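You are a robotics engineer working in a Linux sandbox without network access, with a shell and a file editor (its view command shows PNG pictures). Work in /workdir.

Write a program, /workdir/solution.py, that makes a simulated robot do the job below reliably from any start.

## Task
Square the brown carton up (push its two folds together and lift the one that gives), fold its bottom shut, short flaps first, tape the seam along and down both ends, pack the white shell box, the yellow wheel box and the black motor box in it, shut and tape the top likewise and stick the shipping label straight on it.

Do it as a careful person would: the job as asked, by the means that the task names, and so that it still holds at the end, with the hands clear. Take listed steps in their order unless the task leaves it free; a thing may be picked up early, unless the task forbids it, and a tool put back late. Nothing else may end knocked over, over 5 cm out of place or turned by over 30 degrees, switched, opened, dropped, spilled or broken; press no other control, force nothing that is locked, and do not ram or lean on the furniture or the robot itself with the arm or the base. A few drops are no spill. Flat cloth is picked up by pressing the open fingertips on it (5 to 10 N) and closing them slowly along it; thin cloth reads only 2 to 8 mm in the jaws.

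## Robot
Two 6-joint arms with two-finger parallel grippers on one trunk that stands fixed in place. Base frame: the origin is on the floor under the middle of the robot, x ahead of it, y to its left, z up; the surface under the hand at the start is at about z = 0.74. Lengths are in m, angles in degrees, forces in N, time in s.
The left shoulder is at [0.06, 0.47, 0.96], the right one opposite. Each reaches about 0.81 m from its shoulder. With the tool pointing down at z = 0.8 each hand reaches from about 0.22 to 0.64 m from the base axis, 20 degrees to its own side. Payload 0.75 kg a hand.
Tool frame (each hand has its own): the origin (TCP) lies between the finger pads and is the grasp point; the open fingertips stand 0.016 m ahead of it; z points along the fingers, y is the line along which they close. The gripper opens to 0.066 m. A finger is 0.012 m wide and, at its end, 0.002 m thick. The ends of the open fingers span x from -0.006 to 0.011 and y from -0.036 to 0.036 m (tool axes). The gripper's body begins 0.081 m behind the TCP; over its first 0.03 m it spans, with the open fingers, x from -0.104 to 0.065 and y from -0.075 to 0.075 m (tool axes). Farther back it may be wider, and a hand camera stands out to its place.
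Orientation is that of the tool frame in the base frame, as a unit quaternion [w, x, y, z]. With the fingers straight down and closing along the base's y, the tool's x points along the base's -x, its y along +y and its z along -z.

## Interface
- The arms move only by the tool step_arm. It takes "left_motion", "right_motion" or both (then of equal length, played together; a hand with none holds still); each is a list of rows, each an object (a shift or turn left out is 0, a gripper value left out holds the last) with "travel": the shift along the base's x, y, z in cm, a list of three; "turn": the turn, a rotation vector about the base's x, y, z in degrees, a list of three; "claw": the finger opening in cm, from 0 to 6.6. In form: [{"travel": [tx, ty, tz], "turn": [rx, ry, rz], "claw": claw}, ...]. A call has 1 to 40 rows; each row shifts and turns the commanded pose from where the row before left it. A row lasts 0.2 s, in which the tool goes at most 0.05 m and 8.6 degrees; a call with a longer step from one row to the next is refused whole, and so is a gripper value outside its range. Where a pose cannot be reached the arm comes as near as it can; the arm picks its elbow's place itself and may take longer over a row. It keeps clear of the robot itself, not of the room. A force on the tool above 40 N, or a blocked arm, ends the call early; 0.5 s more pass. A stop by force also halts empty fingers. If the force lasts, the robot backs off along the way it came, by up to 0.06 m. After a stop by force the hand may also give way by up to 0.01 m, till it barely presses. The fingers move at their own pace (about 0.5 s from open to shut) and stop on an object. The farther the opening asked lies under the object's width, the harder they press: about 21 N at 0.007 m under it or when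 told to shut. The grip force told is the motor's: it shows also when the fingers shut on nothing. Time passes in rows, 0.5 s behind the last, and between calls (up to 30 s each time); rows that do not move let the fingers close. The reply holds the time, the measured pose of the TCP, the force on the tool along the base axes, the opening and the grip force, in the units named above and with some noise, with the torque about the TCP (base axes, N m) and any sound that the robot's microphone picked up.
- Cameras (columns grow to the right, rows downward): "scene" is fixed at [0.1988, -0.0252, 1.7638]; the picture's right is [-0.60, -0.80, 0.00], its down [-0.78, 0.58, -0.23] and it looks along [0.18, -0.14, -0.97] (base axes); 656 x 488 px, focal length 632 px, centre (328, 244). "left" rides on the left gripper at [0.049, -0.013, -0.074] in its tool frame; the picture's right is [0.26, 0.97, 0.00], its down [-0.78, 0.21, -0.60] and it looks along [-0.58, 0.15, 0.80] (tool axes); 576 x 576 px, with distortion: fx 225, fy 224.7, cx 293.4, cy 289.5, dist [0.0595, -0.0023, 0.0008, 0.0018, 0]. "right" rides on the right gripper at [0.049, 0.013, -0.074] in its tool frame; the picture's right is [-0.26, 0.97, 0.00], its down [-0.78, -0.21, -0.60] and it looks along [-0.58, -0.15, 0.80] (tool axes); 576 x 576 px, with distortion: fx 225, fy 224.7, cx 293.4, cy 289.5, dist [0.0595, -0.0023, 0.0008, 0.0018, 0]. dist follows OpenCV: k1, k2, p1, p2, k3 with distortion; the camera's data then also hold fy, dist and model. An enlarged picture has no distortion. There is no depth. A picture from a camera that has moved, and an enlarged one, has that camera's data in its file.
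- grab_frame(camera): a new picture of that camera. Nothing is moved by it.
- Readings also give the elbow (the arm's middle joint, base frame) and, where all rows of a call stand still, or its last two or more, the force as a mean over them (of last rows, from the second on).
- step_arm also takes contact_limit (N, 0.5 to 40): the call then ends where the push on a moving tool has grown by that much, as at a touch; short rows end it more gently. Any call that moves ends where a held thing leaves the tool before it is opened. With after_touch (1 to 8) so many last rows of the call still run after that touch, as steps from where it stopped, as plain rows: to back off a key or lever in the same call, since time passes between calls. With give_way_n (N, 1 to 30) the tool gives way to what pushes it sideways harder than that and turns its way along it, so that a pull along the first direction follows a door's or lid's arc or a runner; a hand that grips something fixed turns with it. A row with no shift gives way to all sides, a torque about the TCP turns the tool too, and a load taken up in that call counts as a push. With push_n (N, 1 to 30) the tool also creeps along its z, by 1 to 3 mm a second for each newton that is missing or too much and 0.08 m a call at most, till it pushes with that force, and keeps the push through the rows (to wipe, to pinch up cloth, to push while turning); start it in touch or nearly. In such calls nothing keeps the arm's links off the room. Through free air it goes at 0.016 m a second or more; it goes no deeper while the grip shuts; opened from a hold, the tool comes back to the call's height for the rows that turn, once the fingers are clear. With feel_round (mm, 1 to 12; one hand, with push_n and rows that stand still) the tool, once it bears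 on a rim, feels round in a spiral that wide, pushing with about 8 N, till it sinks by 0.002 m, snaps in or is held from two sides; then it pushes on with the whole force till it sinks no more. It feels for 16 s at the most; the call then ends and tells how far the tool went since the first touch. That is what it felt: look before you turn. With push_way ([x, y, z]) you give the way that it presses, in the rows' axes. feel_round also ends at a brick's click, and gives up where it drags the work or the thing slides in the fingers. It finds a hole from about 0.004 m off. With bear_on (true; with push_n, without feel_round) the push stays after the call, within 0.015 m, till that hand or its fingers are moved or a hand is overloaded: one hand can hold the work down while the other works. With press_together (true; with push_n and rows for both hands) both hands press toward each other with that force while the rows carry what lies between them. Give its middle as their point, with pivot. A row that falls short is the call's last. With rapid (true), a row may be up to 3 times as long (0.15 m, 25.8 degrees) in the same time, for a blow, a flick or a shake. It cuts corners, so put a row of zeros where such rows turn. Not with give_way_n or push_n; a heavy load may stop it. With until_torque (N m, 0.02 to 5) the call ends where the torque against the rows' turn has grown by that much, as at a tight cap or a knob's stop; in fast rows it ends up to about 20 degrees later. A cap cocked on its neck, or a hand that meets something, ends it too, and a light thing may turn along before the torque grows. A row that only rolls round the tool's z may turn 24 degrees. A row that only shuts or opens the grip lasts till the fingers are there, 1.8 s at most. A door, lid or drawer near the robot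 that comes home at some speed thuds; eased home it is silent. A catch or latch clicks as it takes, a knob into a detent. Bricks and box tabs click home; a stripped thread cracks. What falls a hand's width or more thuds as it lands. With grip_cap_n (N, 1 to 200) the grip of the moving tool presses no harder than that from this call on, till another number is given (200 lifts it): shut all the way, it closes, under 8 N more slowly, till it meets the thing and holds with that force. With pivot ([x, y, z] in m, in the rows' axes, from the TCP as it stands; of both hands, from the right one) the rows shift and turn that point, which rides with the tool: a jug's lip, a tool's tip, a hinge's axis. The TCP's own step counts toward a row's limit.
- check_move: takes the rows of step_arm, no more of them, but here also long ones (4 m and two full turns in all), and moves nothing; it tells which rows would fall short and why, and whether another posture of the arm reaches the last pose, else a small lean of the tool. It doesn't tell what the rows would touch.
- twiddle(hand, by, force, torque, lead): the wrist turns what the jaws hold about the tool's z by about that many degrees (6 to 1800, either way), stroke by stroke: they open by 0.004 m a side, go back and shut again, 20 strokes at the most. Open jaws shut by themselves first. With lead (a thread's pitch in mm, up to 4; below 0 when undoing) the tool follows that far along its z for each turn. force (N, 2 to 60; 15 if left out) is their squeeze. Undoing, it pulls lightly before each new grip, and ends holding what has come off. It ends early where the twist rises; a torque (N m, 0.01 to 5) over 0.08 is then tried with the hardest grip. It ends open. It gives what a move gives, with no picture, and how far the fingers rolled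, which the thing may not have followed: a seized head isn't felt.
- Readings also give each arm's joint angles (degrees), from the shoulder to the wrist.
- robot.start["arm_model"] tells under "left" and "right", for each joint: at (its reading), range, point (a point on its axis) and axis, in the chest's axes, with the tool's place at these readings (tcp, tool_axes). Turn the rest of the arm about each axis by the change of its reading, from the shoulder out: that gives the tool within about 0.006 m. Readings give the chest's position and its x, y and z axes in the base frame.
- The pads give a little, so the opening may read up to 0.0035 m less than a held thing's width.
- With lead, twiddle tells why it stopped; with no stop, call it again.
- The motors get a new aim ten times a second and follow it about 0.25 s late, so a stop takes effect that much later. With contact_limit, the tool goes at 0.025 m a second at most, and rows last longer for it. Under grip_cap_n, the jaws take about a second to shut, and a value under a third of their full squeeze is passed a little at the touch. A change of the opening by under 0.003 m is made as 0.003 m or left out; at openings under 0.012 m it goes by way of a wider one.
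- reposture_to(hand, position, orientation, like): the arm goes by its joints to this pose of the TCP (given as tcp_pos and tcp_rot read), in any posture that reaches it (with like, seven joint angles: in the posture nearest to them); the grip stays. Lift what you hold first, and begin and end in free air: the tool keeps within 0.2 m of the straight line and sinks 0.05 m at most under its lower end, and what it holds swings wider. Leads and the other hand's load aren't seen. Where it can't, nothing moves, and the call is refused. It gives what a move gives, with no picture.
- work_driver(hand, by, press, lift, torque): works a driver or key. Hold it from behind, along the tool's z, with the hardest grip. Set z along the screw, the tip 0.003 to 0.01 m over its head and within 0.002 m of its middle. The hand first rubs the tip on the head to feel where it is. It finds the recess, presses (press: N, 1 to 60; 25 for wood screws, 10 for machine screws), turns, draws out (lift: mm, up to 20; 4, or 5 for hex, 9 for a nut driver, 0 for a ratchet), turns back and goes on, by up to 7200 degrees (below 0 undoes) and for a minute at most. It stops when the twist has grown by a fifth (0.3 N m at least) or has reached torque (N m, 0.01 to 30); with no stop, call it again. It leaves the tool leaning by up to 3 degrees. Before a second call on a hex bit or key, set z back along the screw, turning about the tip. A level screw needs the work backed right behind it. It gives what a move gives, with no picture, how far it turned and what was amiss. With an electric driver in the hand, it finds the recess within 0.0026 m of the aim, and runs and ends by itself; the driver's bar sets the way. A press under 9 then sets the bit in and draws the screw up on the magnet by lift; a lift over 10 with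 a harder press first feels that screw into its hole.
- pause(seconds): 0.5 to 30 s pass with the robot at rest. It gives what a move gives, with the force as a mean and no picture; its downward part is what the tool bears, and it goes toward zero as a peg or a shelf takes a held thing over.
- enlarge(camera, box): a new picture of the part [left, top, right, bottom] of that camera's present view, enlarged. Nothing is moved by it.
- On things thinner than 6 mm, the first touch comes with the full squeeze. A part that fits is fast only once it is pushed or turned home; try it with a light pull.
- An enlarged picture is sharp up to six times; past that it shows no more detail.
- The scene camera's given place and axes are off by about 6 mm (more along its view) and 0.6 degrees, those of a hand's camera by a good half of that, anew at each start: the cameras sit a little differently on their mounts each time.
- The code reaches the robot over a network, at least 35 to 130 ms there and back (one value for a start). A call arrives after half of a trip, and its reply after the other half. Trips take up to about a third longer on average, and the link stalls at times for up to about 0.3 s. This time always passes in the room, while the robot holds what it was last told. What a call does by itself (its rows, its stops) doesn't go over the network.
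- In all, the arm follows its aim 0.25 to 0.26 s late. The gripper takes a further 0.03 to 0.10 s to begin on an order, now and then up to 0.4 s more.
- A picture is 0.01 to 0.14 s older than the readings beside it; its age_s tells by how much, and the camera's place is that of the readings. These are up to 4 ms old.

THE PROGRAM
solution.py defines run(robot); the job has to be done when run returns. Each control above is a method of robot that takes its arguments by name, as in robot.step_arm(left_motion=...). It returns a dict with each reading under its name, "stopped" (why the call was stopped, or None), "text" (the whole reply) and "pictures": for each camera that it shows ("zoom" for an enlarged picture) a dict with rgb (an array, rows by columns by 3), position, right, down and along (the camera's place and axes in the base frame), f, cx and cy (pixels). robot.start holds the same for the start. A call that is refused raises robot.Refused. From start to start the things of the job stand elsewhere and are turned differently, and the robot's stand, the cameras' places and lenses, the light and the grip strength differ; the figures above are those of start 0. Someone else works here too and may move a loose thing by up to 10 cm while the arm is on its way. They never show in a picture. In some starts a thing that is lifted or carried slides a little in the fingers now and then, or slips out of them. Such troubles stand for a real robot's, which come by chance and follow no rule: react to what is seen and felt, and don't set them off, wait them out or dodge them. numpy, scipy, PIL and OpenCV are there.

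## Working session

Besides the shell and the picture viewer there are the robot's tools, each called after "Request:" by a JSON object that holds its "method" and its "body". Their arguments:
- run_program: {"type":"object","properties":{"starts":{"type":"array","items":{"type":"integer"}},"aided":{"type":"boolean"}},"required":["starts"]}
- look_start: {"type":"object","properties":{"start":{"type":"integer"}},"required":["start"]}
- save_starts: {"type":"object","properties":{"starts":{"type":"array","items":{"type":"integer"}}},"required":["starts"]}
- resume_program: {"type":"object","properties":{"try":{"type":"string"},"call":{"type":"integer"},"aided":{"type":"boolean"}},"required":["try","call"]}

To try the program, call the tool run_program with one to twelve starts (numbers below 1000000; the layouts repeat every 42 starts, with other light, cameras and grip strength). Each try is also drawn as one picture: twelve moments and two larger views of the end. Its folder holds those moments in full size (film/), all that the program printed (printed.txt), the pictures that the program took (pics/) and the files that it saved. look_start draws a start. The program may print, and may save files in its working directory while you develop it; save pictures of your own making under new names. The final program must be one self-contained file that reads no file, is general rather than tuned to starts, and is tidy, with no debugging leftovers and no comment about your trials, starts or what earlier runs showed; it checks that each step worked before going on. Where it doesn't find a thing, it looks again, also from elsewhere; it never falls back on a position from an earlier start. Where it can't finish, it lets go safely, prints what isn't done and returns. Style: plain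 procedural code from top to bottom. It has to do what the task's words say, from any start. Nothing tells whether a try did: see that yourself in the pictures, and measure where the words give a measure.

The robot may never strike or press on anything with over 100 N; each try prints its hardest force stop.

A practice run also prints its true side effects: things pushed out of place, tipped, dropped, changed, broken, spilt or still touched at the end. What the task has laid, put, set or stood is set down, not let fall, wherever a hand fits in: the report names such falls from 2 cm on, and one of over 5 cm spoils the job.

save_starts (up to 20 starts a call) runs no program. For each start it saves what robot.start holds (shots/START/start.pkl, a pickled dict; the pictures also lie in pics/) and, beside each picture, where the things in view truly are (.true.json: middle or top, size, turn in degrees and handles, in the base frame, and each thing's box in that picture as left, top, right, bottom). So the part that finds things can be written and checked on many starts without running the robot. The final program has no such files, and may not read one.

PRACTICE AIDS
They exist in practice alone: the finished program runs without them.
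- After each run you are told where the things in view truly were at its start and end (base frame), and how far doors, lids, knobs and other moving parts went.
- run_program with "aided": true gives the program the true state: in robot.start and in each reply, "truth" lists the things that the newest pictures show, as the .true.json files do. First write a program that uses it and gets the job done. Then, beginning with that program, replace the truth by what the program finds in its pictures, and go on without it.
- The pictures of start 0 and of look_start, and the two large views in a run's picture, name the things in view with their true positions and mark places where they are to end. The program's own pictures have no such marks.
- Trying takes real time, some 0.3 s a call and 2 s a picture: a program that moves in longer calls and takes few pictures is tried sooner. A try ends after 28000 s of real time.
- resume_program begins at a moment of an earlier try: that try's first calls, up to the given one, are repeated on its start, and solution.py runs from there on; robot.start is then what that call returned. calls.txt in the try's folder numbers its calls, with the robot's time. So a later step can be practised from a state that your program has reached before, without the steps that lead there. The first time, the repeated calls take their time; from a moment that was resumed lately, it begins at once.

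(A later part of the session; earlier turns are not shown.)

Request:
{"method": "run_program", "body": {"starts": [117,121,125,128,131,136,140,144,151,154]}}

```text
start 117: the program ran to its end; ended at 311 s after 166 calls; force stops 0; side effects: sold shell is still touched; sold wheels was dropped, not set down; yellow wheel box was let fall 7 cm into its place; picture: runs/141_start117/film.png
truly, at the start (base frame, m): brown carton middle [0.387, -0.205, 0.742], turned -82.0 degrees; white shell box middle [0.358, -0.021, 0.774], turned -167.0 degrees; brown carton inside top [0.343, -0.211, 0.818], turned -82.0 degrees; yellow wheel box middle [0.226, -0.003, 0.755], turned 93.0 degrees; black motor box middle [0.317, 0.168, 0.758], turned 109.0 degrees; shipping label middle [0.427, 0.118, 0.815], turned -80.0 degrees; brown carton back wall middle [0.407, -0.354, 0.751], turned to 178.0 degrees (shut 90.0, open 0.0); brown carton back bottom flap middle [0.319, -0.365, 0.751], turned to 0.0 degrees (shut 90.0, open 0.0); brown carton back top flap middle [0.495, -0.342, 0.751], turned to 0.0 degrees (shut 90.0, open 0.0); brown carton front bottom flap middle [0.299, -0.217, 0.742], turned to 0.0 degrees (shut 90.0, open 0.0); brown carton left bottom flap middle [0.298, -0.182, 0.748], turned to 0.0 degrees (shut 90.0, open 0.0); brown carton left wall middle [0.382, -0.17, 0.748], turned to 2.0 degrees (shut 90.0, open 0.0); label feeder middle [0.464, 0.125, 0.777], turned -80.0 degrees; brown carton front top flap middle [0.475, -0.193, 0.742], turned to 0.0 degrees (shut 90.0, open 0.0); brown carton left top flap middle [0.466, -0.159, 0.748], turned to 0.0 degrees (shut 90.0, open 0.0); red tape gun middle [0.389, -0.549, 0.769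], turned 7.0 degrees
truly, at the end (base frame, m): brown carton middle [0.387, -0.205, 0.742], turned -82.0 degrees; white shell box middle [-0.093, 0.0, 0.867], turned -90.0 degrees; brown carton inside top [0.343, -0.211, 0.818], turned -82.0 degrees; yellow wheel box middle [0.208, -0.003, 0.755], turned 94.0 degrees; black motor box middle [0.317, 0.168, 0.758], turned 109.0 degrees; shipping label middle [0.427, 0.118, 0.815], turned -80.0 degrees; red tote middle [0.375, 0.42, 0.754], turned -90.0 degrees; brown carton back bottom flap middle [0.319, -0.365, 0.751], turned to 0.0 degrees (shut 90.0, open 0.0); red tape gun middle [0.389, -0.549, 0.769], turned 7.0 degrees; brown carton back wall middle [0.407, -0.354, 0.751], turned to 178.0 degrees (shut 90.0, open 0.0); clear wheel tube middle [0.393, 0.612, 0.766], turned -92.0 degrees; brown carton back top flap middle [0.495, -0.342, 0.751], turned to 0.0 degrees (shut 90.0, open 0.0); brown carton front bottom flap middle [0.299, -0.217, 0.742], turned to 0.0 degrees (shut 90.0, open 0.0); brown carton left bottom flap middle [0.298, -0.182, 0.748], turned to 0.0 degrees (shut 90.0, open 0.0); blue cleaner bottle middle [0.402, 0.672, 0.778], turned -87.0 degrees; brown carton left wall middle [0.382, -0.17, 0.748], turned to 2.0 degrees (shut 90.0, open 0.0)
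truly, parts that move: brown carton back wall turns from 90 (shut) to 0 (open) degrees: 178 at the start, 178 to 178 on the way, 178 at the end; brown carton back bottom flap turns from 90 (shut) to 0 (open) degrees: 0 at the start, 0 to 0 on the way, 0 at the end; brown carton back top flap turns from 90 (shut) to 0 (open) degrees: 0 at the start, 0 to 0 on the way, 0 at the end; brown carton front bottom flap turns from 90 (shut) to 0 (open) degrees: 0 at the start, 0 to 0 on the way, 0 at the end; brown carton left bottom flap turns from 90 (shut) to 0 (open) degrees: 0 at the start, 0 to 0 on the way, 0 at the end; brown carton left wall turns from 90 (shut) to 0 (open) degrees: 2 at the start, 2 to 2 on the way, 2 at the end; brown carton front top flap turns from 90 (shut) to 0 (open) degrees: 0 at the start, 0 to 0 on the way, 0 at the end; brown carton left top flap turns from 90 (shut) to 0 (open) degrees: 0 at the start, 0 to 0 on the way, 0 at the end
Stopped, as the yellow box can't be moved. Not done: making room, squaring the carton, standing it bottom up, shutting and taping the bottom, turning it over, packing the boxes, shutting and taping the top, sticking the label on.

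start 121: the program ran to its end; ended at 1353 s after 799 calls; force stops 1, the hardest at 40 N; side effects: none; picture: runs/141_start121/film.png
truly, at the start (base frame, m): brown carton middle [0.392, -0.103, 0.742], turned -81.0 degrees; white shell box middle [0.347, 0.111, 0.774], turned -28.0 degrees; brown carton inside top [0.348, -0.11, 0.818], turned -81.0 degrees; yellow wheel box middle [0.379, 0.234, 0.755], turned 159.0 degrees; black motor box middle [0.566, 0.056, 0.758], turned -66.0 degrees; shipping label middle [0.531, 0.252, 0.815], turned -96.0 degrees; brown carton left wall middle [0.387, -0.068, 0.748], turned to 2.0 degrees (shut 90.0, open 0.0); brown carton front bottom flap middle [0.305, -0.116, 0.742], turned to 0.0 degrees (shut 90.0, open 0.0); brown carton left bottom flap middle [0.303, -0.081, 0.748], turned to 0.0 degrees (shut 90.0, open 0.0); brown carton back wall middle [0.415, -0.251, 0.751], turned to 178.0 degrees (shut 90.0, open 0.0); brown carton front top flap middle [0.48, -0.089, 0.742], turned to 0.0 degrees (shut 90.0, open 0.0); brown carton left top flap middle [0.471, -0.055, 0.748], turned to 0.0 degrees (shut 90.0, open 0.0); brown carton back bottom flap middle [0.327, -0.264, 0.751], turned to 0.0 degrees (shut 90.0, open 0.0); brown carton back top flap middle [0.503, -0.238, 0.751], turned to 0.0 degrees (shut 90.0, open 0.0); red tape gun middle [0.439, -0.449, 0.769], turned 7.0 degrees; label feeder middle [0.569, 0.248, 0.777], turned -96.0 degrees
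truly, at the end (base frame, m): brown carton middle [0.297, -0.207, 0.792], turned 136.0 degrees; white shell box middle [0.317, -0.188, 0.781], turned -45.0 degrees; brown carton inside top [0.35, -0.152, 0.748], turned 136.0 degrees; yellow wheel box middle [0.347, -0.093, 0.762], turned 129.0 degrees; black motor box middle [0.408, -0.174, 0.765], turned -136.0 degrees; shipping label middle [0.385, -0.124, 0.845], turned -134.0 degrees; brown carton front top flap middle [0.323, -0.18, 0.843], turned to 90.1 degrees (shut 90.0, open 0.0); brown carton left top flap middle [0.406, -0.205, 0.839], turned to 89.9 degrees (shut 90.0, open 0.0); red tape gun middle [0.437, -0.446, 0.769], turned 11.0 degrees; red tote middle [0.425, 0.52, 0.754], turned -90.0 degrees; brown carton left wall middle [0.432, -0.232, 0.792], turned to 91.9 degrees (shut 90.0, open 0.0); brown carton back top flap middle [0.381, -0.128, 0.843], turned to 90.2 degrees (shut 90.0, open 0.0); brown carton right top flap middle [0.299, -0.103, 0.839], turned to 89.9 degrees (shut 90.0, open 0.0); gold trophy middle [0.305, -0.685, 0.777], turned -84.0 degrees; silver trophy middle [0.395, -0.685, 0.777], turned -99.0 degrees; brown carton left bottom flap middle [0.406, -0.205, 0.745], turned to 89.7 degrees (shut 90.0, open 0.0)
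truly, parts that move: brown carton left wall turns from 90 (shut) to 0 (open) degrees: 2 at the start, 2 to 135 on the way, 91.9 at the end; brown carton front bottom flap turns from 90 (shut) to 0 (open) degrees: 0 at the start, 0 to 90.3 on the way, 90 at the end; brown carton left bottom flap turns from 90 (shut) to 0 (open) degrees: 0 at the start, 0 to 106.8 on the way, 89.7 at the end; brown carton back wall turns from 90 (shut) to 0 (open) degrees: 178 at the start, 45 to 178 on the way, 88.1 at the end; brown carton front top flap turns from 90 (shut) to 0 (open) degrees: 0 at the start, -98.9 to 90.5 on the way, 90.1 at the end; brown carton left top flap turns from 90 (shut) to 0 (open) degrees: 0 at the start, 0 to 105.6 on the way, 89.9 at the end; brown carton back bottom flap turns from 90 (shut) to 0 (open) degrees: 0 at the start, -7.8 to 90.4 on the way, 90 at the end; brown carton back top flap turns from 90 (shut) to 0 (open) degrees: 0 at the start, -99.6 to 90.3 on the way, 90.2 at the end
Taping broken off: the gun has turned in the jaws.

start 125: the program ran to its end; ended at 1250 s after 739 calls; force stops 0; side effects: none; picture: runs/141_start125/film.png
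truly, at the start (base frame, m): brown carton middle [0.466, -0.031, 0.742], turned -79.0 degrees; white shell box middle [0.493, 0.167, 0.774], turned -160.0 degrees; brown carton inside top [0.422, -0.039, 0.818], turned -79.0 degrees; yellow wheel box middle [0.351, 0.171, 0.755], turned 75.0 degrees; black motor box middle [0.397, 0.308, 0.758], turned -112.0 degrees; shipping label middle [0.543, 0.302, 0.815], turned -81.0 degrees; brown carton front bottom flap middle [0.379, -0.047, 0.742], turned to 0.0 degrees (shut 90.0, open 0.0); brown carton left bottom flap middle [0.376, -0.012, 0.748], turned to 0.0 degrees (shut 90.0, open 0.0); brown carton back bottom flap middle [0.407, -0.195, 0.751], turned to 0.0 degrees (shut 90.0, open 0.0); brown carton left wall middle [0.46, 0.004, 0.748], turned to 2.0 degrees (shut 90.0, open 0.0); brown carton back wall middle [0.494, -0.178, 0.751], turned to 178.0 degrees (shut 90.0, open 0.0); brown carton left top flap middle [0.543, 0.019, 0.748], turned to 0.0 degrees (shut 90.0, open 0.0); brown carton front top flap middle [0.553, -0.014, 0.742], turned to 0.0 degrees (shut 90.0, open 0.0); brown carton back top flap middle [0.581, -0.162, 0.751], turned to 0.0 degrees (shut 90.0, open 0.0); label feeder middle [0.581, 0.307, 0.777], turned -81.0 degrees; red tape gun middle [0.489, -0.399, 0.769], turned 7.0 degrees
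truly, at the end (base frame, m): brown carton middle [0.29, -0.202, 0.792], turned 136.0 degrees; white shell box middle [0.316, -0.183, 0.781], turned -43.0 degrees; brown carton inside top [0.343, -0.146, 0.748], turned 136.0 degrees; yellow wheel box middle [0.342, -0.086, 0.762], turned 137.0 degrees; shipping label middle [0.373, -0.121, 0.845], turned -134.0 degrees; brown carton left top flap middle [0.398, -0.198, 0.839], turned to 89.9 degrees (shut 90.0, open 0.0); brown carton front top flap middle [0.316, -0.174, 0.843], turned to 90.1 degrees (shut 90.0, open 0.0); brown carton left wall middle [0.425, -0.226, 0.792], turned to 91.6 degrees (shut 90.0, open 0.0); gold trophy middle [0.355, -0.635, 0.777], turned -84.0 degrees; red tape gun middle [0.488, -0.388, 0.769], turned 17.0 degrees; red tote middle [0.475, 0.57, 0.754], turned -90.0 degrees; brown carton back top flap middle [0.373, -0.122, 0.843], turned to 90.2 degrees (shut 90.0, open 0.0); silver trophy middle [0.445, -0.635, 0.777], turned -99.0 degrees; brown carton right top flap middle [0.291, -0.097, 0.839], turned to 89.9 degrees (shut 90.0, open 0.0); brown carton left bottom flap middle [0.398, -0.198, 0.745], turned to 89.7 degrees (shut 90.0, open 0.0); brown carton front bottom flap middle [0.316, -0.174, 0.742], turned to 90.0 degrees (shut 90.0, open 0.0)
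truly, parts that move: brown carton front bottom flap turns from 90 (shut) to 0 (open) degrees: 0 at the start, 0 to 90.3 on the way, 90 at the end; brown carton left bottom flap turns from 90 (shut) to 0 (open) degrees: 0 at the start, 0 to 110.1 on the way, 89.7 at the end; brown carton back bottom flap turns from 90 (shut) to 0 (open) degrees: 0 at the start, -9.7 to 90.4 on the way, 90 at the end; brown carton left wall turns from 90 (shut) to 0 (open) degrees: 2 at the start, 2 to 135 on the way, 91.6 at the end; brown carton back wall turns from 90 (shut) to 0 (open) degrees: 178 at the start, 45 to 178 on the way, 88.4 at the end; brown carton left top flap turns from 90 (shut) to 0 (open) degrees: 0 at the start, 0 to 105.9 on the way, 89.9 at the end; brown carton front top flap turns from 90 (shut) to 0 (open) degrees: 0 at the start, -99.1 to 90.5 on the way, 90.1 at the end; brown carton back top flap turns from 90 (shut) to 0 (open) degrees: 0 at the start, -95.4 to 90.3 on the way, 90.2 at the end

start 128: the program ran to its end; ended at 1205 s after 564 calls; force stops 4, the hardest at 45 N; side effects: sold shell is still touched; sold wheels is still touched; sold motor is still touched; picture: runs/141_start128/film.png
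truly, at the start (base frame, m): brown carton middle [0.361, -0.221, 0.742], turned -95.0 degrees; white shell box middle [0.459, -0.053, 0.774], turned -176.0 degrees; brown carton inside top [0.317, -0.217, 0.818], turned -95.0 degrees; yellow wheel box middle [0.319, -0.005, 0.755], turned -122.0 degrees; black motor box middle [0.43, 0.104, 0.758], turned 174.0 degrees; shipping label middle [0.535, 0.116, 0.815], turned -91.0 degrees; label feeder middle [0.573, 0.116, 0.777], turned -91.0 degrees; brown carton back top flap middle [0.435, -0.379, 0.751], turned to 0.0 degrees (shut 90.0, open 0.0); brown carton back wall middle [0.347, -0.37, 0.751], turned to 178.0 degrees (shut 90.0, open 0.0); brown carton left bottom flap middle [0.28, -0.178, 0.748], turned to 0.0 degrees (shut 90.0, open 0.0); brown carton left wall middle [0.365, -0.186, 0.748], turned to 2.0 degrees (shut 90.0, open 0.0); red tape gun middle [0.439, -0.599, 0.769], turned 7.0 degrees; brown carton back bottom flap middle [0.258, -0.362, 0.751], turned to 0.0 degrees (shut 90.0, open 0.0); brown carton left top flap middle [0.449, -0.194, 0.748], turned to 0.0 degrees (shut 90.0, open 0.0); brown carton front top flap middle [0.45, -0.23, 0.742], turned to 0.0 degrees (shut 90.0, open 0.0); brown carton front bottom flap middle [0.273, -0.213, 0.742], turned to 0.0 degrees (shut 90.0, open 0.0)
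truly, at the end (base frame, m): brown carton middle [0.41, -0.08, 0.866], turned 130.0 degrees; white shell box middle [-0.086, -0.003, 0.867], turned -89.0 degrees; brown carton inside top [0.351, -0.129, 0.911], turned 130.0 degrees; yellow wheel box middle [0.004, 0.04, 0.848], turned -89.0 degrees; black motor box middle [0.006, -0.063, 0.851], turned 91.0 degrees; shipping label middle [0.535, 0.116, 0.815], turned -91.0 degrees; brown carton left bottom flap middle [0.398, -0.182, 0.913], turned to 90.0 degrees (shut 90.0, open 0.0); brown carton back bottom flap middle [0.318, -0.149, 0.917], turned to 90.3 degrees (shut 90.0, open 0.0); brown carton left wall middle [0.421, -0.213, 0.866], turned to 87.5 degrees (shut 90.0, open 0.0); brown carton back wall middle [0.289, -0.174, 0.866], turned to 92.5 degrees (shut 90.0, open 0.0); red tote middle [0.425, 0.37, 0.754], turned -90.0 degrees; brown carton front bottom flap middle [0.381, -0.104, 0.917], turned to 89.9 degrees (shut 90.0, open 0.0); brown carton right bottom flap middle [0.301, -0.071, 0.913], turned to 90.0 degrees (shut 90.0, open 0.0); brown carton left top flap middle [0.421, -0.212, 0.781], turned to 1.1 degrees (shut 90.0, open 0.0); brown carton back top flap middle [0.291, -0.172, 0.778], turned to 5.0 degrees (shut 90.0, open 0.0); red tape gun middle [0.446, -0.601, 0.769], turned 7.0 degrees
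truly, parts that move: brown carton back top flap turns from 90 (shut) to 0 (open) degrees: 0 at the start, -2.4 to 14.4 on the way, 5 at the end; brown carton back wall turns from 90 (shut) to 0 (open) degrees: 178 at the start, 45 to 178 on the way, 92.5 at the end; brown carton left bottom flap turns from 90 (shut) to 0 (open) degrees: 0 at the start, 0 to 105.9 on the way, 90 at the end; brown carton left wall turns from 90 (shut) to 0 (open) degrees: 2 at the start, 2 to 135 on the way, 87.5 at the end; brown carton back bottom flap turns from 90 (shut) to 0 (open) degrees: 0 at the start, -8.1 to 90.4 on the way, 90.3 at the end; brown carton left top flap turns from 90 (shut) to 0 (open) degrees: 0 at the start, 0 to 1.4 on the way, 1.1 at the end; brown carton front top flap turns from 90 (shut) to 0 (open) degrees: 0 at the start, -3.4 to 5.3 on the way, 1.1 at the end; brown carton front bottom flap turns from 90 (shut) to 0 (open) degrees: 0 at the start, 0 to 90.3 on the way, 89.9 at the end
Taping broken off: the gun has turned in the jaws.
Stopped, as the carton doesn't stay shut. Not done: shutting and taping the bottom, turning it over, packing the boxes, shutting and taping the top, sticking the label on.

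start 131: the program ran to its end; ended at 1102 s after 657 calls; force stops 0; side effects: none; picture: runs/141_start131/film.png
truly, at the start (base frame, m): brown carton middle [0.451, -0.072, 0.742], turned -71.0 degrees; white shell box middle [0.386, 0.126, 0.774], turned -28.0 degrees; brown carton inside top [0.408, -0.086, 0.818], turned -71.0 degrees; yellow wheel box middle [0.476, 0.252, 0.755], turned 143.0 degrees; black motor box middle [0.359, 0.292, 0.758], turned 179.0 degrees; shipping label middle [0.587, 0.213, 0.815], turned -89.0 degrees; brown carton left bottom flap middle [0.359, -0.066, 0.748], turned to 0.0 degrees (shut 90.0, open 0.0); brown carton front bottom flap middle [0.366, -0.1, 0.742], turned to 0.0 degrees (shut 90.0, open 0.0); brown carton left wall middle [0.439, -0.038, 0.748], turned to 2.0 degrees (shut 90.0, open 0.0); brown carton left top flap middle [0.52, -0.011, 0.748], turned to 0.0 degrees (shut 90.0, open 0.0); brown carton back bottom flap middle [0.414, -0.242, 0.751], turned to 0.0 degrees (shut 90.0, open 0.0); brown carton front top flap middle [0.535, -0.043, 0.742], turned to 0.0 degrees (shut 90.0, open 0.0); brown carton back wall middle [0.499, -0.214, 0.751], turned to 178.0 degrees (shut 90.0, open 0.0); brown carton back top flap middle [0.583, -0.185, 0.751], turned to 0.0 degrees (shut 90.0, open 0.0); label feeder middle [0.625, 0.214, 0.777], turned -89.0 degrees; red tote middle [0.475, 0.52, 0.754], turned -90.0 degrees
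truly, at the end (base frame, m): brown carton middle [0.284, -0.203, 0.792], turned 135.0 degrees; white shell box middle [0.309, -0.185, 0.781], turned 135.0 degrees; brown carton inside top [0.338, -0.148, 0.748], turned 135.0 degrees; yellow wheel box middle [0.337, -0.089, 0.762], turned 131.0 degrees; black motor box middle [0.399, -0.174, 0.765], turned 42.0 degrees; shipping label middle [0.369, -0.119, 0.845], turned -136.0 degrees; brown carton left top flap middle [0.394, -0.202, 0.839], turned to 89.9 degrees (shut 90.0, open 0.0); brown carton front top flap middle [0.311, -0.176, 0.843], turned to 90.1 degrees (shut 90.0, open 0.0); brown carton left wall middle [0.42, -0.23, 0.792], turned to 92.4 degrees (shut 90.0, open 0.0); red tote middle [0.475, 0.52, 0.754], turned -90.0 degrees; brown carton back top flap middle [0.37, -0.126, 0.843], turned to 90.2 degrees (shut 90.0, open 0.0); red tape gun middle [0.491, -0.449, 0.769], turned 10.0 degrees; brown carton right top flap middle [0.287, -0.1, 0.839], turned to 89.9 degrees (shut 90.0, open 0.0); brown carton left bottom flap middle [0.394, -0.202, 0.745], turned to 89.7 degrees (shut 90.0, open 0.0); gold trophy middle [0.355, -0.685, 0.777], turned -84.0 degrees; brown carton front bottom flap middle [0.311, -0.176, 0.742], turned to 90.0 degrees (shut 90.0, open 0.0)
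truly, parts that move: brown carton left bottom flap turns from 90 (shut) to 0 (open) degrees: 0 at the start, 0 to 107.8 on the way, 89.7 at the end; brown carton front bottom flap turns from 90 (shut) to 0 (open) degrees: 0 at the start, 0 to 90.3 on the way, 90 at the end; brown carton left wall turns from 90 (shut) to 0 (open) degrees: 2 at the start, 2 to 135 on the way, 92.4 at the end; brown carton left top flap turns from 90 (shut) to 0 (open) degrees: 0 at the start, 0 to 107.2 on the way, 89.9 at the end; brown carton back bottom flap turns from 90 (shut) to 0 (open) degrees: 0 at the start, -8.6 to 90.3 on the way, 90 at the end; brown carton front top flap turns from 90 (shut) to 0 (open) degrees: 0 at the start, -98.9 to 90.4 on the way, 90.1 at the end; brown carton back wall turns from 90 (shut) to 0 (open) degrees: 178 at the start, 45 to 178 on the way, 87.6 at the end; brown carton back top flap turns from 90 (shut) to 0 (open) degrees: 0 at the start, -95.6 to 90.3 on the way, 90.2 at the end

start 136: the program ran to its end; ended at 1177 s after 681 calls; force stops 0; side effects: none; picture: runs/141_start136/film.png
truly, at the start (base frame, m): brown carton middle [0.404, -0.25, 0.742], turned -75.0 degrees; white shell box middle [0.401, -0.018, 0.774], turned 140.0 degrees; brown carton inside top [0.361, -0.261, 0.818], turned -75.0 degrees; yellow wheel box middle [0.41, 0.12, 0.755], turned -44.0 degrees; black motor box middle [0.542, -0.059, 0.758], turned 160.0 degrees; shipping label middle [0.57, 0.064, 0.815], turned -94.0 degrees; brown carton back wall middle [0.442, -0.395, 0.751], turned to 178.0 degrees (shut 90.0, open 0.0); brown carton left wall middle [0.395, -0.216, 0.748], turned to 2.0 degrees (shut 90.0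, open 0.0); brown carton back top flap middle [0.528, -0.373, 0.751], turned to 0.0 degrees (shut 90.0, open 0.0); brown carton front top flap middle [0.49, -0.228, 0.742], turned to 0.0 degrees (shut 90.0, open 0.0); brown carton left top flap middle [0.477, -0.195, 0.748], turned to 0.0 degrees (shut 90.0, open 0.0); brown carton back bottom flap middle [0.356, -0.418, 0.751], turned to 0.0 degrees (shut 90.0, open 0.0); brown carton front bottom flap middle [0.318, -0.273, 0.742], turned to 0.0 degrees (shut 90.0, open 0.0); brown carton left bottom flap middle [0.313, -0.238, 0.748], turned to 0.0 degrees (shut 90.0, open 0.0); label feeder middle [0.607, 0.061, 0.777], turned -94.0 degrees; red tape gun middle [0.489, -0.599, 0.769], turned 7.0 degrees
truly, at the end (base frame, m): brown carton middle [0.283, -0.215, 0.792], turned 137.0 degrees; white shell box middle [0.31, -0.193, 0.781], turned -42.0 degrees; brown carton inside top [0.336, -0.159, 0.748], turned 137.0 degrees; yellow wheel box middle [0.331, -0.095, 0.762], turned 134.0 degrees; black motor box middle [0.398, -0.18, 0.765], turned -133.0 degrees; shipping label middle [0.366, -0.131, 0.845], turned -134.0 degrees; brown carton front top flap middle [0.309, -0.187, 0.843], turned to 90.0 degrees (shut 90.0, open 0.0); brown carton left top flap middle [0.393, -0.21, 0.839], turned to 89.9 degrees (shut 90.0, open 0.0); red tote middle [0.475, 0.37, 0.754], turned -90.0 degrees; brown carton left wall middle [0.42, -0.238, 0.792], turned to 92.3 degrees (shut 90.0, open 0.0); brown carton back top flap middle [0.367, -0.135, 0.843], turned to 90.2 degrees (shut 90.0, open 0.0); brown carton right top flap middle [0.283, -0.112, 0.839], turned to 89.9 degrees (shut 90.0, open 0.0); brown carton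 left bottom flap middle [0.393, -0.21, 0.745], turned to 89.7 degrees (shut 90.0, open 0.0); brown carton front bottom flap middle [0.309, -0.187, 0.742], turned to 90.0 degrees (shut 90.0, open 0.0); red tape gun middle [0.492, -0.604, 0.769], turned 6.0 degrees
truly, parts that move: brown carton back wall turns from 90 (shut) to 0 (open) degrees: 178 at the start, 45 to 178 on the way, 87.7 at the end; brown carton left wall turns from 90 (shut) to 0 (open) degrees: 2 at the start, 2 to 135 on the way, 92.3 at the end; brown carton back top flap turns from 90 (shut) to 0 (open) degrees: 0 at the start, -95.4 to 90.3 on the way, 90.2 at the end; brown carton front top flap turns from 90 (shut) to 0 (open) degrees: 0 at the start, -101.6 to 90.5 on the way, 90 at the end; brown carton left top flap turns from 90 (shut) to 0 (open) degrees: 0 at the start, 0 to 106.1 on the way, 89.9 at the end; brown carton back bottom flap turns from 90 (shut) to 0 (open) degrees: 0 at the start, -8.4 to 90.3 on the way, 90 at the end; brown carton front bottom flap turns from 90 (shut) to 0 (open) degrees: 0 at the start, 0 to 90.3 on the way, 90 at the end; brown carton left bottom flap turns from 90 (shut) to 0 (open) degrees: 0 at the start, 0 to 111 on the way, 89.7 at the end

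start 140: the program ran to its end; ended at 1177 s after 697 calls; force stops 0; side effects: none; picture: runs/141_start140/film.png
truly, at the start (base frame, m): brown carton middle [0.39, -0.121, 0.742], turned -58.0 degrees; white shell box middle [0.392, 0.086, 0.774], turned -177.0 degrees; brown carton inside top [0.352, -0.145, 0.818], turned -58.0 degrees; yellow wheel box middle [0.31, 0.215, 0.755], turned 171.0 degrees; black motor box middle [0.261, 0.08, 0.758], turned 85.0 degrees; shipping label middle [0.522, 0.175, 0.815], turned -80.0 degrees; brown carton left bottom flap middle [0.3, -0.136, 0.748], turned to 0.0 degrees (shut 90.0, open 0.0); brown carton front bottom flap middle [0.315, -0.168, 0.742], turned to 0.0 degrees (shut 90.0, open 0.0); brown carton left wall middle [0.372, -0.092, 0.748], turned to 2.0 degrees (shut 90.0, open 0.0); brown carton left top flap middle [0.444, -0.047, 0.748], turned to 0.0 degrees (shut 90.0, open 0.0); brown carton back bottom flap middle [0.394, -0.296, 0.751], turned to 0.0 degrees (shut 90.0, open 0.0); brown carton front top flap middle [0.466, -0.075, 0.742], turned to 0.0 degrees (shut 90.0, open 0.0); brown carton back wall middle [0.469, -0.249, 0.751], turned to 178.0 degrees (shut 90.0, open 0.0); brown carton back top flap middle [0.545, -0.202, 0.751], turned to 0.0 degrees (shut 90.0, open 0.0); label feeder middle [0.559, 0.181, 0.777], turned -80.0 degrees
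truly, at the end (base frame, m): brown carton middle [0.301, -0.201, 0.792], turned 138.0 degrees; white shell box middle [0.324, -0.18, 0.781], turned -41.0 degrees; brown carton inside top [0.352, -0.144, 0.748], turned 138.0 degrees; yellow wheel box middle [0.358, -0.082, 0.762], turned -43.0 degrees; black motor box middle [0.418, -0.165, 0.765], turned -132.0 degrees; shipping label middle [0.382, -0.115, 0.845], turned -132.0 degrees; brown carton front top flap middle [0.326, -0.172, 0.843], turned to 90.1 degrees (shut 90.0, open 0.0); brown carton left top flap middle [0.41, -0.194, 0.839], turned to 89.8 degrees (shut 90.0, open 0.0); red tote middle [0.425, 0.47, 0.754], turned -90.0 degrees; red tape gun middle [0.44, -0.499, 0.769], turned 7.0 degrees; brown carton left wall middle [0.437, -0.22, 0.792], turned to 92.3 degrees (shut 90.0, open 0.0); brown carton back top flap middle [0.382, -0.119, 0.843], turned to 90.1 degrees (shut 90.0, open 0.0); brown carton right top flap middle [0.298, -0.098, 0.839], turned to 89.8 degrees (shut 90.0, open 0.0); brown carton left bottom flap middle [0.41, -0.194, 0.745], turned to 89.7 degrees (shut 90.0, open 0.0); brown carton front bottom flap middle [0.326, -0.172, 0.742], turned to 90.0 degrees (shut 90.0, open 0.0)
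truly, parts that move: brown carton left bottom flap turns from 90 (shut) to 0 (open) degrees: 0 at the start, 0 to 111.8 on the way, 89.7 at the end; brown carton front bottom flap turns from 90 (shut) to 0 (open) degrees: 0 at the start, 0 to 90.3 on the way, 90 at the end; brown carton left wall turns from 90 (shut) to 0 (open) degrees: 2 at the start, 2 to 135 on the way, 92.3 at the end; brown carton left top flap turns from 90 (shut) to 0 (open) degrees: 0 at the start, 0 to 104.1 on the way, 89.8 at the end; brown carton back bottom flap turns from 90 (shut) to 0 (open) degrees: 0 at the start, -9.4 to 90.4 on the way, 90 at the end; brown carton front top flap turns from 90 (shut) to 0 (open) degrees: 0 at the start, -100.8 to 90.4 on the way, 90.1 at the end; brown carton back wall turns from 90 (shut) to 0 (open) degrees: 178 at the start, 45 to 178 on the way, 87.7 at the end; brown carton back top flap turns from 90 (shut) to 0 (open) degrees: 0 at the start, -97 to 90.3 on the way, 90.1 at the end

start 144: the program ran to its end; ended at 1323 s after 764 calls; force stops 0; side effects: none; picture: runs/141_start144/film.png
truly, at the start (base frame, m): brown carton middle [0.386, -0.206, 0.742], turned -68.0 degrees; white shell box middle [0.466, -0.003, 0.774], turned 0.0 degrees; brown carton inside top [0.344, -0.222, 0.818], turned -68.0 degrees; yellow wheel box middle [0.309, 0.065, 0.755], turned 26.0 degrees; black motor box middle [0.284, 0.186, 0.758], turned 110.0 degrees; shipping label middle [0.431, 0.138, 0.815], turned -78.0 degrees; label feeder middle [0.468, 0.146, 0.777], turned -78.0 degrees; brown carton left bottom flap middle [0.294, -0.205, 0.748], turned to 0.0 degrees (shut 90.0, open 0.0); brown carton left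 wall middle [0.373, -0.173, 0.748], turned to 2.0 degrees (shut 90.0, open 0.0); brown carton front bottom flap middle [0.303, -0.239, 0.742], turned to 0.0 degrees (shut 90.0, open 0.0); brown carton left top flap middle [0.451, -0.142, 0.748], turned to 0.0 degrees (shut 90.0, open 0.0); brown carton back wall middle [0.441, -0.345, 0.751], turned to 178.0 degrees (shut 90.0, open 0.0); brown carton back bottom flap middle [0.358, -0.378, 0.751], turned to 0.0 degrees (shut 90.0, open 0.0); brown carton front top flap middle [0.468, -0.173, 0.742], turned to 0.0 degrees (shut 90.0, open 0.0); brown carton back top flap middle [0.523, -0.312, 0.751], turned to 0.0 degrees (shut 90.0, open 0.0); carton leaflet middle [0.693, -0.11, 0.873], turned -85.0 degrees
truly, at the end (base frame, m): brown carton middle [0.287, -0.214, 0.792], turned 136.0 degrees; white shell box middle [0.312, -0.196, 0.781], turned -45.0 degrees; brown carton inside top [0.34, -0.159, 0.748], turned 136.0 degrees; yellow wheel box middle [0.338, -0.098, 0.762], turned -48.0 degrees; black motor box middle [0.399, -0.18, 0.765], turned 43.0 degrees; shipping label middle [0.37, -0.129, 0.845], turned -134.0 degrees; brown carton front top flap middle [0.313, -0.187, 0.843], turned to 90.1 degrees (shut 90.0, open 0.0); brown carton left top flap middle [0.396, -0.21, 0.839], turned to 89.9 degrees (shut 90.0, open 0.0); red tote middle [0.375, 0.42, 0.754], turned -90.0 degrees; red tape gun middle [0.39, -0.547, 0.769], turned 6.0 degrees; brown carton left wall middle [0.423, -0.238, 0.792], turned to 92.1 degrees (shut 90.0, open 0.0); brown carton back top flap middle [0.37, -0.135, 0.843], turned to 90.2 degrees (shut 90.0, open 0.0); brown carton right top flap middle [0.287, -0.111,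 0.839], turned to 89.9 degrees (shut 90.0, open 0.0); brown carton left bottom flap middle [0.396, -0.21, 0.745], turned to 89.7 degrees (shut 90.0, open 0.0); brown carton front bottom flap middle [0.313, -0.187, 0.742], turned to 90.0 degrees (shut 90.0, open 0.0)
truly, parts that move: brown carton left bottom flap turns from 90 (shut) to 0 (open) degrees: 0 at the start, 0 to 109.8 on the way, 89.7 at the end; brown carton left wall turns from 90 (shut) to 0 (open) degrees: 2 at the start, 2 to 135 on the way, 92.1 at the end; brown carton front bottom flap turns from 90 (shut) to 0 (open) degrees: 0 at the start, 0 to 90.3 on the way, 90 at the end; brown carton left top flap turns from 90 (shut) to 0 (open) degrees: 0 at the start, 0 to 105.3 on the way, 89.9 at the end; brown carton back wall turns from 90 (shut) to 0 (open) degrees: 178 at the start, 45 to 178 on the way, 87.9 at the end; brown carton back bottom flap turns from 90 (shut) to 0 (open) degrees: 0 at the start, -8.6 to 90.4 on the way, 90 at the end; brown carton front top flap turns from 90 (shut) to 0 (open) degrees: 0 at the start, -102 to 90.7 on the way, 90.1 at the end; brown carton back top flap turns from 90 (shut) to 0 (open) degrees: 0 at the start, -98.9 to 90.3 on the way, 90.2 at the end
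Taping broken off: the gun has turned in the jaws.

start 151: the program ran to its end; ended at 1148 s after 686 calls; force stops 0; side effects: none; picture: runs/141_start151/film.png
truly, at the start (base frame, m): brown carton middle [0.405, -0.084, 0.742], turned -85.0 degrees; white shell box middle [0.29, 0.088, 0.774], turned -4.0 degrees; brown carton inside top [0.361, -0.087, 0.818], turned -85.0 degrees; yellow wheel box middle [0.27, 0.211, 0.755], turned -74.0 degrees; black motor box middle [0.332, 0.339, 0.758], turned 81.0 degrees; shipping label middle [0.401, 0.233, 0.815], turned -95.0 degrees; label feeder middle [0.439, 0.23, 0.777], turned -95.0 degrees; brown carton left bottom flap middle [0.318, -0.056, 0.748], turned to 0.0 degrees (shut 90.0, open 0.0); brown carton front bottom flap middle [0.317, -0.091, 0.742], turned to 0.0 degrees (shut 90.0, open 0.0); brown carton left wall middle [0.402, -0.049, 0.748], turned to 2.0 degrees (shut 90.0, open 0.0); brown carton back bottom flap middle [0.33, -0.241, 0.751], turned to 0.0 degrees (shut 90.0, open 0.0); brown carton back wall middle [0.418, -0.233, 0.751], turned to 178.0 degrees (shut 90.0, open 0.0); brown carton left top flap middle [0.487, -0.041, 0.748], turned to 0.0 degrees (shut 90.0, open 0.0); brown carton front top flap middle [0.494, -0.076, 0.742], turned to 0.0 degrees (shut 90.0, open 0.0); red tote middle [0.375, 0.52, 0.754], turned -90.0 degrees; brown carton back top flap middle [0.507, -0.225, 0.751], turned to 0.0 degrees (shut 90.0, open 0.0)
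truly, at the end (base frame, m): brown carton middle [0.29, -0.216, 0.792], turned 139.0 degrees; white shell box middle [0.315, -0.195, 0.781], turned 140.0 degrees; brown carton inside top [0.34, -0.159, 0.748], turned 139.0 degrees; yellow wheel box middle [0.336, -0.099, 0.762], turned 140.0 degrees; shipping label middle [0.369, -0.129, 0.845], turned -131.0 degrees; brown carton front top flap middle [0.315, -0.188, 0.843], turned to 90.1 degrees (shut 90.0, open 0.0); brown carton left top flap middle [0.399, -0.208, 0.839], turned to 89.9 degrees (shut 90.0, open 0.0); red tape gun middle [0.39, -0.448, 0.769], turned 12.0 degrees; red tote middle [0.375, 0.52, 0.754], turned -90.0 degrees; brown carton left wall middle [0.427, -0.234, 0.792], turned to 92.3 degrees (shut 90.0, open 0.0); brown carton back top flap middle [0.37, -0.133, 0.843], turned to 90.2 degrees (shut 90.0, open 0.0); label feeder middle [0.438, 0.23, 0.777], turned -95.0 degrees; brown carton right top flap middle [0.286, -0.113, 0.839], turned to 89.9 degrees (shut 90.0, open 0.0); gold trophy middle [0.255, -0.685, 0.777], turned -84.0 degrees; silver trophy middle [0.345, -0.685, 0.777], turned -99.0 degrees; brown carton left bottom flap middle [0.399, -0.208, 0.745], turned to 89.7 degrees (shut 90.0, open 0.0)
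truly, parts that move: brown carton left bottom flap turns from 90 (shut) to 0 (open) degrees: 0 at the start, 0 to 107.3 on the way, 89.7 at the end; brown carton front bottom flap turns from 90 (shut) to 0 (open) degrees: 0 at the start, 0 to 90.3 on the way, 90 at the end; brown carton left wall turns from 90 (shut) to 0 (open) degrees: 2 at the start, 2 to 135 on the way, 92.3 at the end; brown carton back bottom flap turns from 90 (shut) to 0 (open) degrees: 0 at the start, -9.6 to 90.4 on the way, 90 at the end; brown carton back wall turns from 90 (shut) to 0 (open) degrees: 178 at the start, 45 to 178 on the way, 87.7 at the end; brown carton left top flap turns from 90 (shut) to 0 (open) degrees: 0 at the start, 0 to 105.9 on the way, 89.9 at the end; brown carton front top flap turns from 90 (shut) to 0 (open) degrees: 0 at the start, -101.9 to 90.4 on the way, 90.1 at the end; brown carton back top flap turns from 90 (shut) to 0 (open) degrees: 0 at the start, -99.1 to 90.3 on the way, 90.2 at the end

start 154: the program ran to its end; ended at 1166 s after 679 calls; force stops 1, the hardest at 40 N; side effects: none; picture: runs/141_start154/film.png
truly, at the start (base frame, m): brown carton middle [0.369, -0.048, 0.742], turned -104.0 degrees; white shell box middle [0.295, 0.129, 0.774], turned 0.0 degrees; brown carton inside top [0.326, -0.037, 0.818], turned -104.0 degrees; yellow wheel box middle [0.288, 0.208, 0.755], turned -178.0 degrees; black motor box middle [0.516, 0.085, 0.758], turned -5.0 degrees; shipping label middle [0.483, 0.262, 0.815], turned -95.0 degrees; label feeder middle [0.521, 0.259, 0.777], turned -95.0 degrees; brown carton back wall middle [0.332, -0.193, 0.751], turned to 178.0 degrees (shut 90.0, open 0.0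); brown carton back bottom flap middle [0.245, -0.171, 0.751], turned to 0.0 degrees (shut 90.0, open 0.0); brown carton left wall middle [0.377, -0.014, 0.748], turned to 2.0 degrees (shut 90.0, open 0.0); brown carton front bottom flap middle [0.283, -0.026, 0.742], turned to 0.0 degrees (shut 90.0, open 0.0); brown carton back top flap middle [0.418, -0.215, 0.751], turned to 0.0 degrees (shut 90.0, open 0.0); brown carton left bottom flap middle [0.295, 0.007, 0.748], turned to 0.0 degrees (shut 90.0, open 0.0); brown carton front top flap middle [0.455, -0.07, 0.742], turned to 0.0 degrees (shut 90.0, open 0.0); brown carton left top flap middle [0.46, -0.035, 0.748], turned to 0.0 degrees (shut 90.0, open 0.0); red tote middle [0.375, 0.52, 0.754], turned -90.0 degrees
truly, at the end (base frame, m): brown carton middle [0.286, -0.216, 0.792], turned 136.0 degrees; white shell box middle [0.31, -0.193, 0.781], turned -44.0 degrees; brown carton inside top [0.339, -0.161, 0.748], turned 136.0 degrees; yellow wheel box middle [0.338, -0.1, 0.762], turned -44.0 degrees; black motor box middle [0.399, -0.184, 0.765], turned -134.0 degrees; shipping label middle [0.37, -0.135, 0.845], turned -135.0 degrees; brown carton front top flap middle [0.312, -0.189, 0.843], turned to 90.1 degrees (shut 90.0, open 0.0); brown carton left top flap middle [0.396, -0.213, 0.839], turned to 89.9 degrees (shut 90.0, open 0.0); red tape gun middle [0.387, -0.445, 0.769], turned 11.0 degrees; red tote middle [0.375, 0.52, 0.754], turned -90.0 degrees; brown carton left wall middle [0.422, -0.24, 0.792], turned to 92.4 degrees (shut 90.0, open 0.0); brown carton back top flap middle [0.37, -0.137, 0.843], turned to 90.2 degrees (shut 90.0, open 0.0); brown carton right top flap middle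 [0.287, -0.113, 0.839], turned to 89.9 degrees (shut 90.0, open 0.0); gold trophy middle [0.255, -0.685, 0.777], turned -84.0 degrees; silver trophy middle [0.345, -0.685, 0.777], turned -99.0 degrees; label feeder middle [0.52, 0.259, 0.777], turned -95.0 degrees
truly, parts that move: brown carton back wall turns from 90 (shut) to 0 (open) degrees: 178 at the start, 45 to 178 on the way, 87.6 at the end; brown carton back bottom flap turns from 90 (shut) to 0 (open) degrees: 0 at the start, -10.7 to 90.4 on the way, 90 at the end; brown carton left wall turns from 90 (shut) to 0 (open) degrees: 2 at the start, 2 to 135 on the way, 92.4 at the end; brown carton front bottom flap turns from 90 (shut) to 0 (open) degrees: 0 at the start, 0 to 90.3 on the way, 90 at the end; brown carton back top flap turns from 90 (shut) to 0 (open) degrees: 0 at the start, -99.5 to 90.3 on the way, 90.2 at the end; brown carton left bottom flap turns from 90 (shut) to 0 (open) degrees: 0 at the start, 0 to 104.4 on the way, 89.7 at the end; brown carton front top flap turns from 90 (shut) to 0 (open) degrees: 0 at the start, -96.8 to 90.6 on the way, 90.1 at the end; brown carton left top flap turns from 90 (shut) to 0 (open) degrees: 0 at the start, 0 to 103.8 on the way, 89.9 at the end
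```

```bash
cd /workdir; for s in 117 121 125 128 131 136 140 144 151 154; do d=runs/141_start$s; echo "$s $(ls $d | tr '\n' ' ') $(stat -c %y $d/solution.py | cut -c12-19) $(ls -tr --time-style=full-iso -l $d/pics | sed -n '2p;$p' | awk '{print substr($7,1,8)}' | tr '\n' ' ') $(stat -c %y $d/film.png | cut -c12-19)"; done; sed -n 38,166p runs/141_start117/calls.txt | cut -c1-170 | grep -v grab_frame | head -60; sed -n '/^def plan_move/,/^TIP/p' solution.py
```

```text
117 calls.txt film film.png pics printed.txt solution.py  05:07:13 00:00:00 00:00:00  00:00:00
121 calls.txt film film.png pics printed.txt solution.py  05:07:14 00:00:00 00:00:00  00:00:00
125 calls.txt film film.png pics printed.txt solution.py  05:07:14 00:00:00 00:00:00  00:00:00
128 calls.txt film film.png pics printed.txt solution.py  05:08:17 00:00:00 00:00:00  00:00:00
131 calls.txt film film.png pics printed.txt solution.py  05:08:19 00:00:00 00:00:00  00:00:00
136 calls.txt film film.png pics printed.txt solution.py  05:06:20 00:00:00 00:00:00  00:00:00
140 calls.txt film film.png pics printed.txt solution.py  05:06:19 00:00:00 00:00:00  00:00:00
144 calls.txt film film.png pics printed.txt solution.py  05:06:20 00:00:00 00:00:00  00:00:00
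151 calls.txt film film.png pics printed.txt solution.py  05:07:15 00:00:00 00:00:00  00:00:00
154 calls.txt film film.png pics printed.txt solution.py  05:06:19 00:00:00 00:00:00  00:00:00
38 88.6 s step_arm
39 89.4 s step_arm
41 93.2 s step_arm
42 95.8 s step_arm
43 96.8 s step_arm
44 101.7 s step_arm
45 102.5 s step_arm
46 104.5 s step_arm
47 105.9 s step_arm
48 107.3 s step_arm
50 112.5 s step_arm
51 117.5 s step_arm
52 118.3 s step_arm
54 122.2 s step_arm
55 123.0 s step_arm
56 123.8 s step_arm
57 127.2 s step_arm
58 128.2 s step_arm
59 130.2 s step_arm
60 131.1 s reposture_to
61 131.9 s reposture_to
62 133.5 s step_arm
63 136.3 s step_arm
64 140.7 s step_arm
66 145.5 s step_arm
67 146.3 s step_arm
68 147.1 s step_arm
70 150.2 s step_arm
71 151.1 s step_arm
73 154.2 s step_arm
74 155.0 s step_arm
76 160.0 s step_arm
78 164.4 s step_arm
80 167.2 s step_arm
81 168.0 s step_arm
83 170.8 s step_arm
84 171.6 s step_arm
85 172.4 s step_arm
87 179.5 s step_arm
89 182.5 s step_arm
91 185.7 s step_arm
93 188.8 s step_arm
94 189.6 s step_arm
96 196.8 s step_arm
98 201.3 s step_arm
99 202.1 s step_arm
100 202.9 s step_arm
102 206.1 s step_arm
103 206.9 s step_arm
104 207.7 s step_arm
106 210.8 s step_arm
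107 211.6 s step_arm
109 216.2 s step_arm
111 220.5 s step_arm
113 223.3 s step_arm
114 224.1 s step_arm
115 224.9 s step_arm
117 227.6 s step_arm
118 228.4 s step_arm
119 229.2 s step_arm
def plan_move(name, goals, hands=HANDS, obstacles=()):
    """The hand and hold that suit best for taking a box to one of these goals, where a finger may nudge a neighbour aside."""
    box, around = S["things"][name], others(name) + list(obstacles)
    best, most = None, -9.0

    def worth(hand, where, hold, spare, gaps):
        p, R = held_at(where, hold)
        easy = min(ease(hand, p, R), ease(hand, p + 0.07 * UP, R))
        return easy if easy < 0 else min(easy, np.interp(room((p, R, jaws_for(box, spare)), around), gaps, (0, 1)))

    for hold, hand in itertools.product(holds(box), hands):
        if most >= 1 - hold[0]:
            break
        first = worth(hand, box, hold, 0.024, (0, 0.01))
        for goal in goals if first > max(0, most + hold[0]) else []:
            both_ends = min(first, worth(hand, goal, hold, 0.009, (-0.012, 0.006)))
            if both_ends > max(0, most + hold[0]):
                best, most = (hand, hold, goal), both_ends - hold[0]
    return best


def take_box(name, goals, **options):
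    """Grips and lifts a box; tells the hand, the hold and the goal, or None."""
    for _ in range(4):
        plan = plan_move(name, goals, **options)
        if plan is None:
            return None
        hand, hold, _ = plan
        box = S["things"][name]
        p, R = held_at(box, hold)
        rest(*[other for other in HANDS if other != hand])
        travel({hand: (p + 0.07 * UP, R, jaws_for(box, 0.024))})
        if not find(name, [sight(hand)]):
            return None
        seen = S["things"][name]
        if np.linalg.norm(seen["centre"] - box["centre"]) > 0.015 or seen["axes"][:, 0] @ box["axes"][:, 0] < cos(9):
            continue
        p, R = held_at(seen, hold)
        if not follow({hand: [(p + 0.045 * UP, R), (p, R)]}, contact_limit=20) and abs(miss(hand)[2]) < 0.007:
            settle(hand)
            if abs(grip(hand, 0.0, grip_cap_n=GENTLE) - box["size"][1]) < 0.005:
                shift(hand, 0.03 * UP, speed=0.08)
                return plan
        grip(hand, 0.066)
        shift(hand, 0.08 * UP)
    return None


def put_box(hand, hold, goal, height):
    """Carries the box in the hand to its goal and sets it down; tells whether it was still there."""
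    p, R = held_at(goal, hold)
    width, upward = goal["size"][1], goal["axes"][:, 2]
    travel({hand: (p + 0.09 * upward, R)}, height)
    there = opening(hand) > width - 0.008
    if there:
        go(hand, p - 0.002 * UP, speed=0.07)
    grip(hand, jaws_for(goal, 0.009), grip_cap_n=200)
    go(hand, p + 0.06 * upward, speed=0.1)
    return there


# Squaring the carton and standing it up --------------------------------------------------------------

TIP = np.array([0.0, 0.0, 0.016])
```

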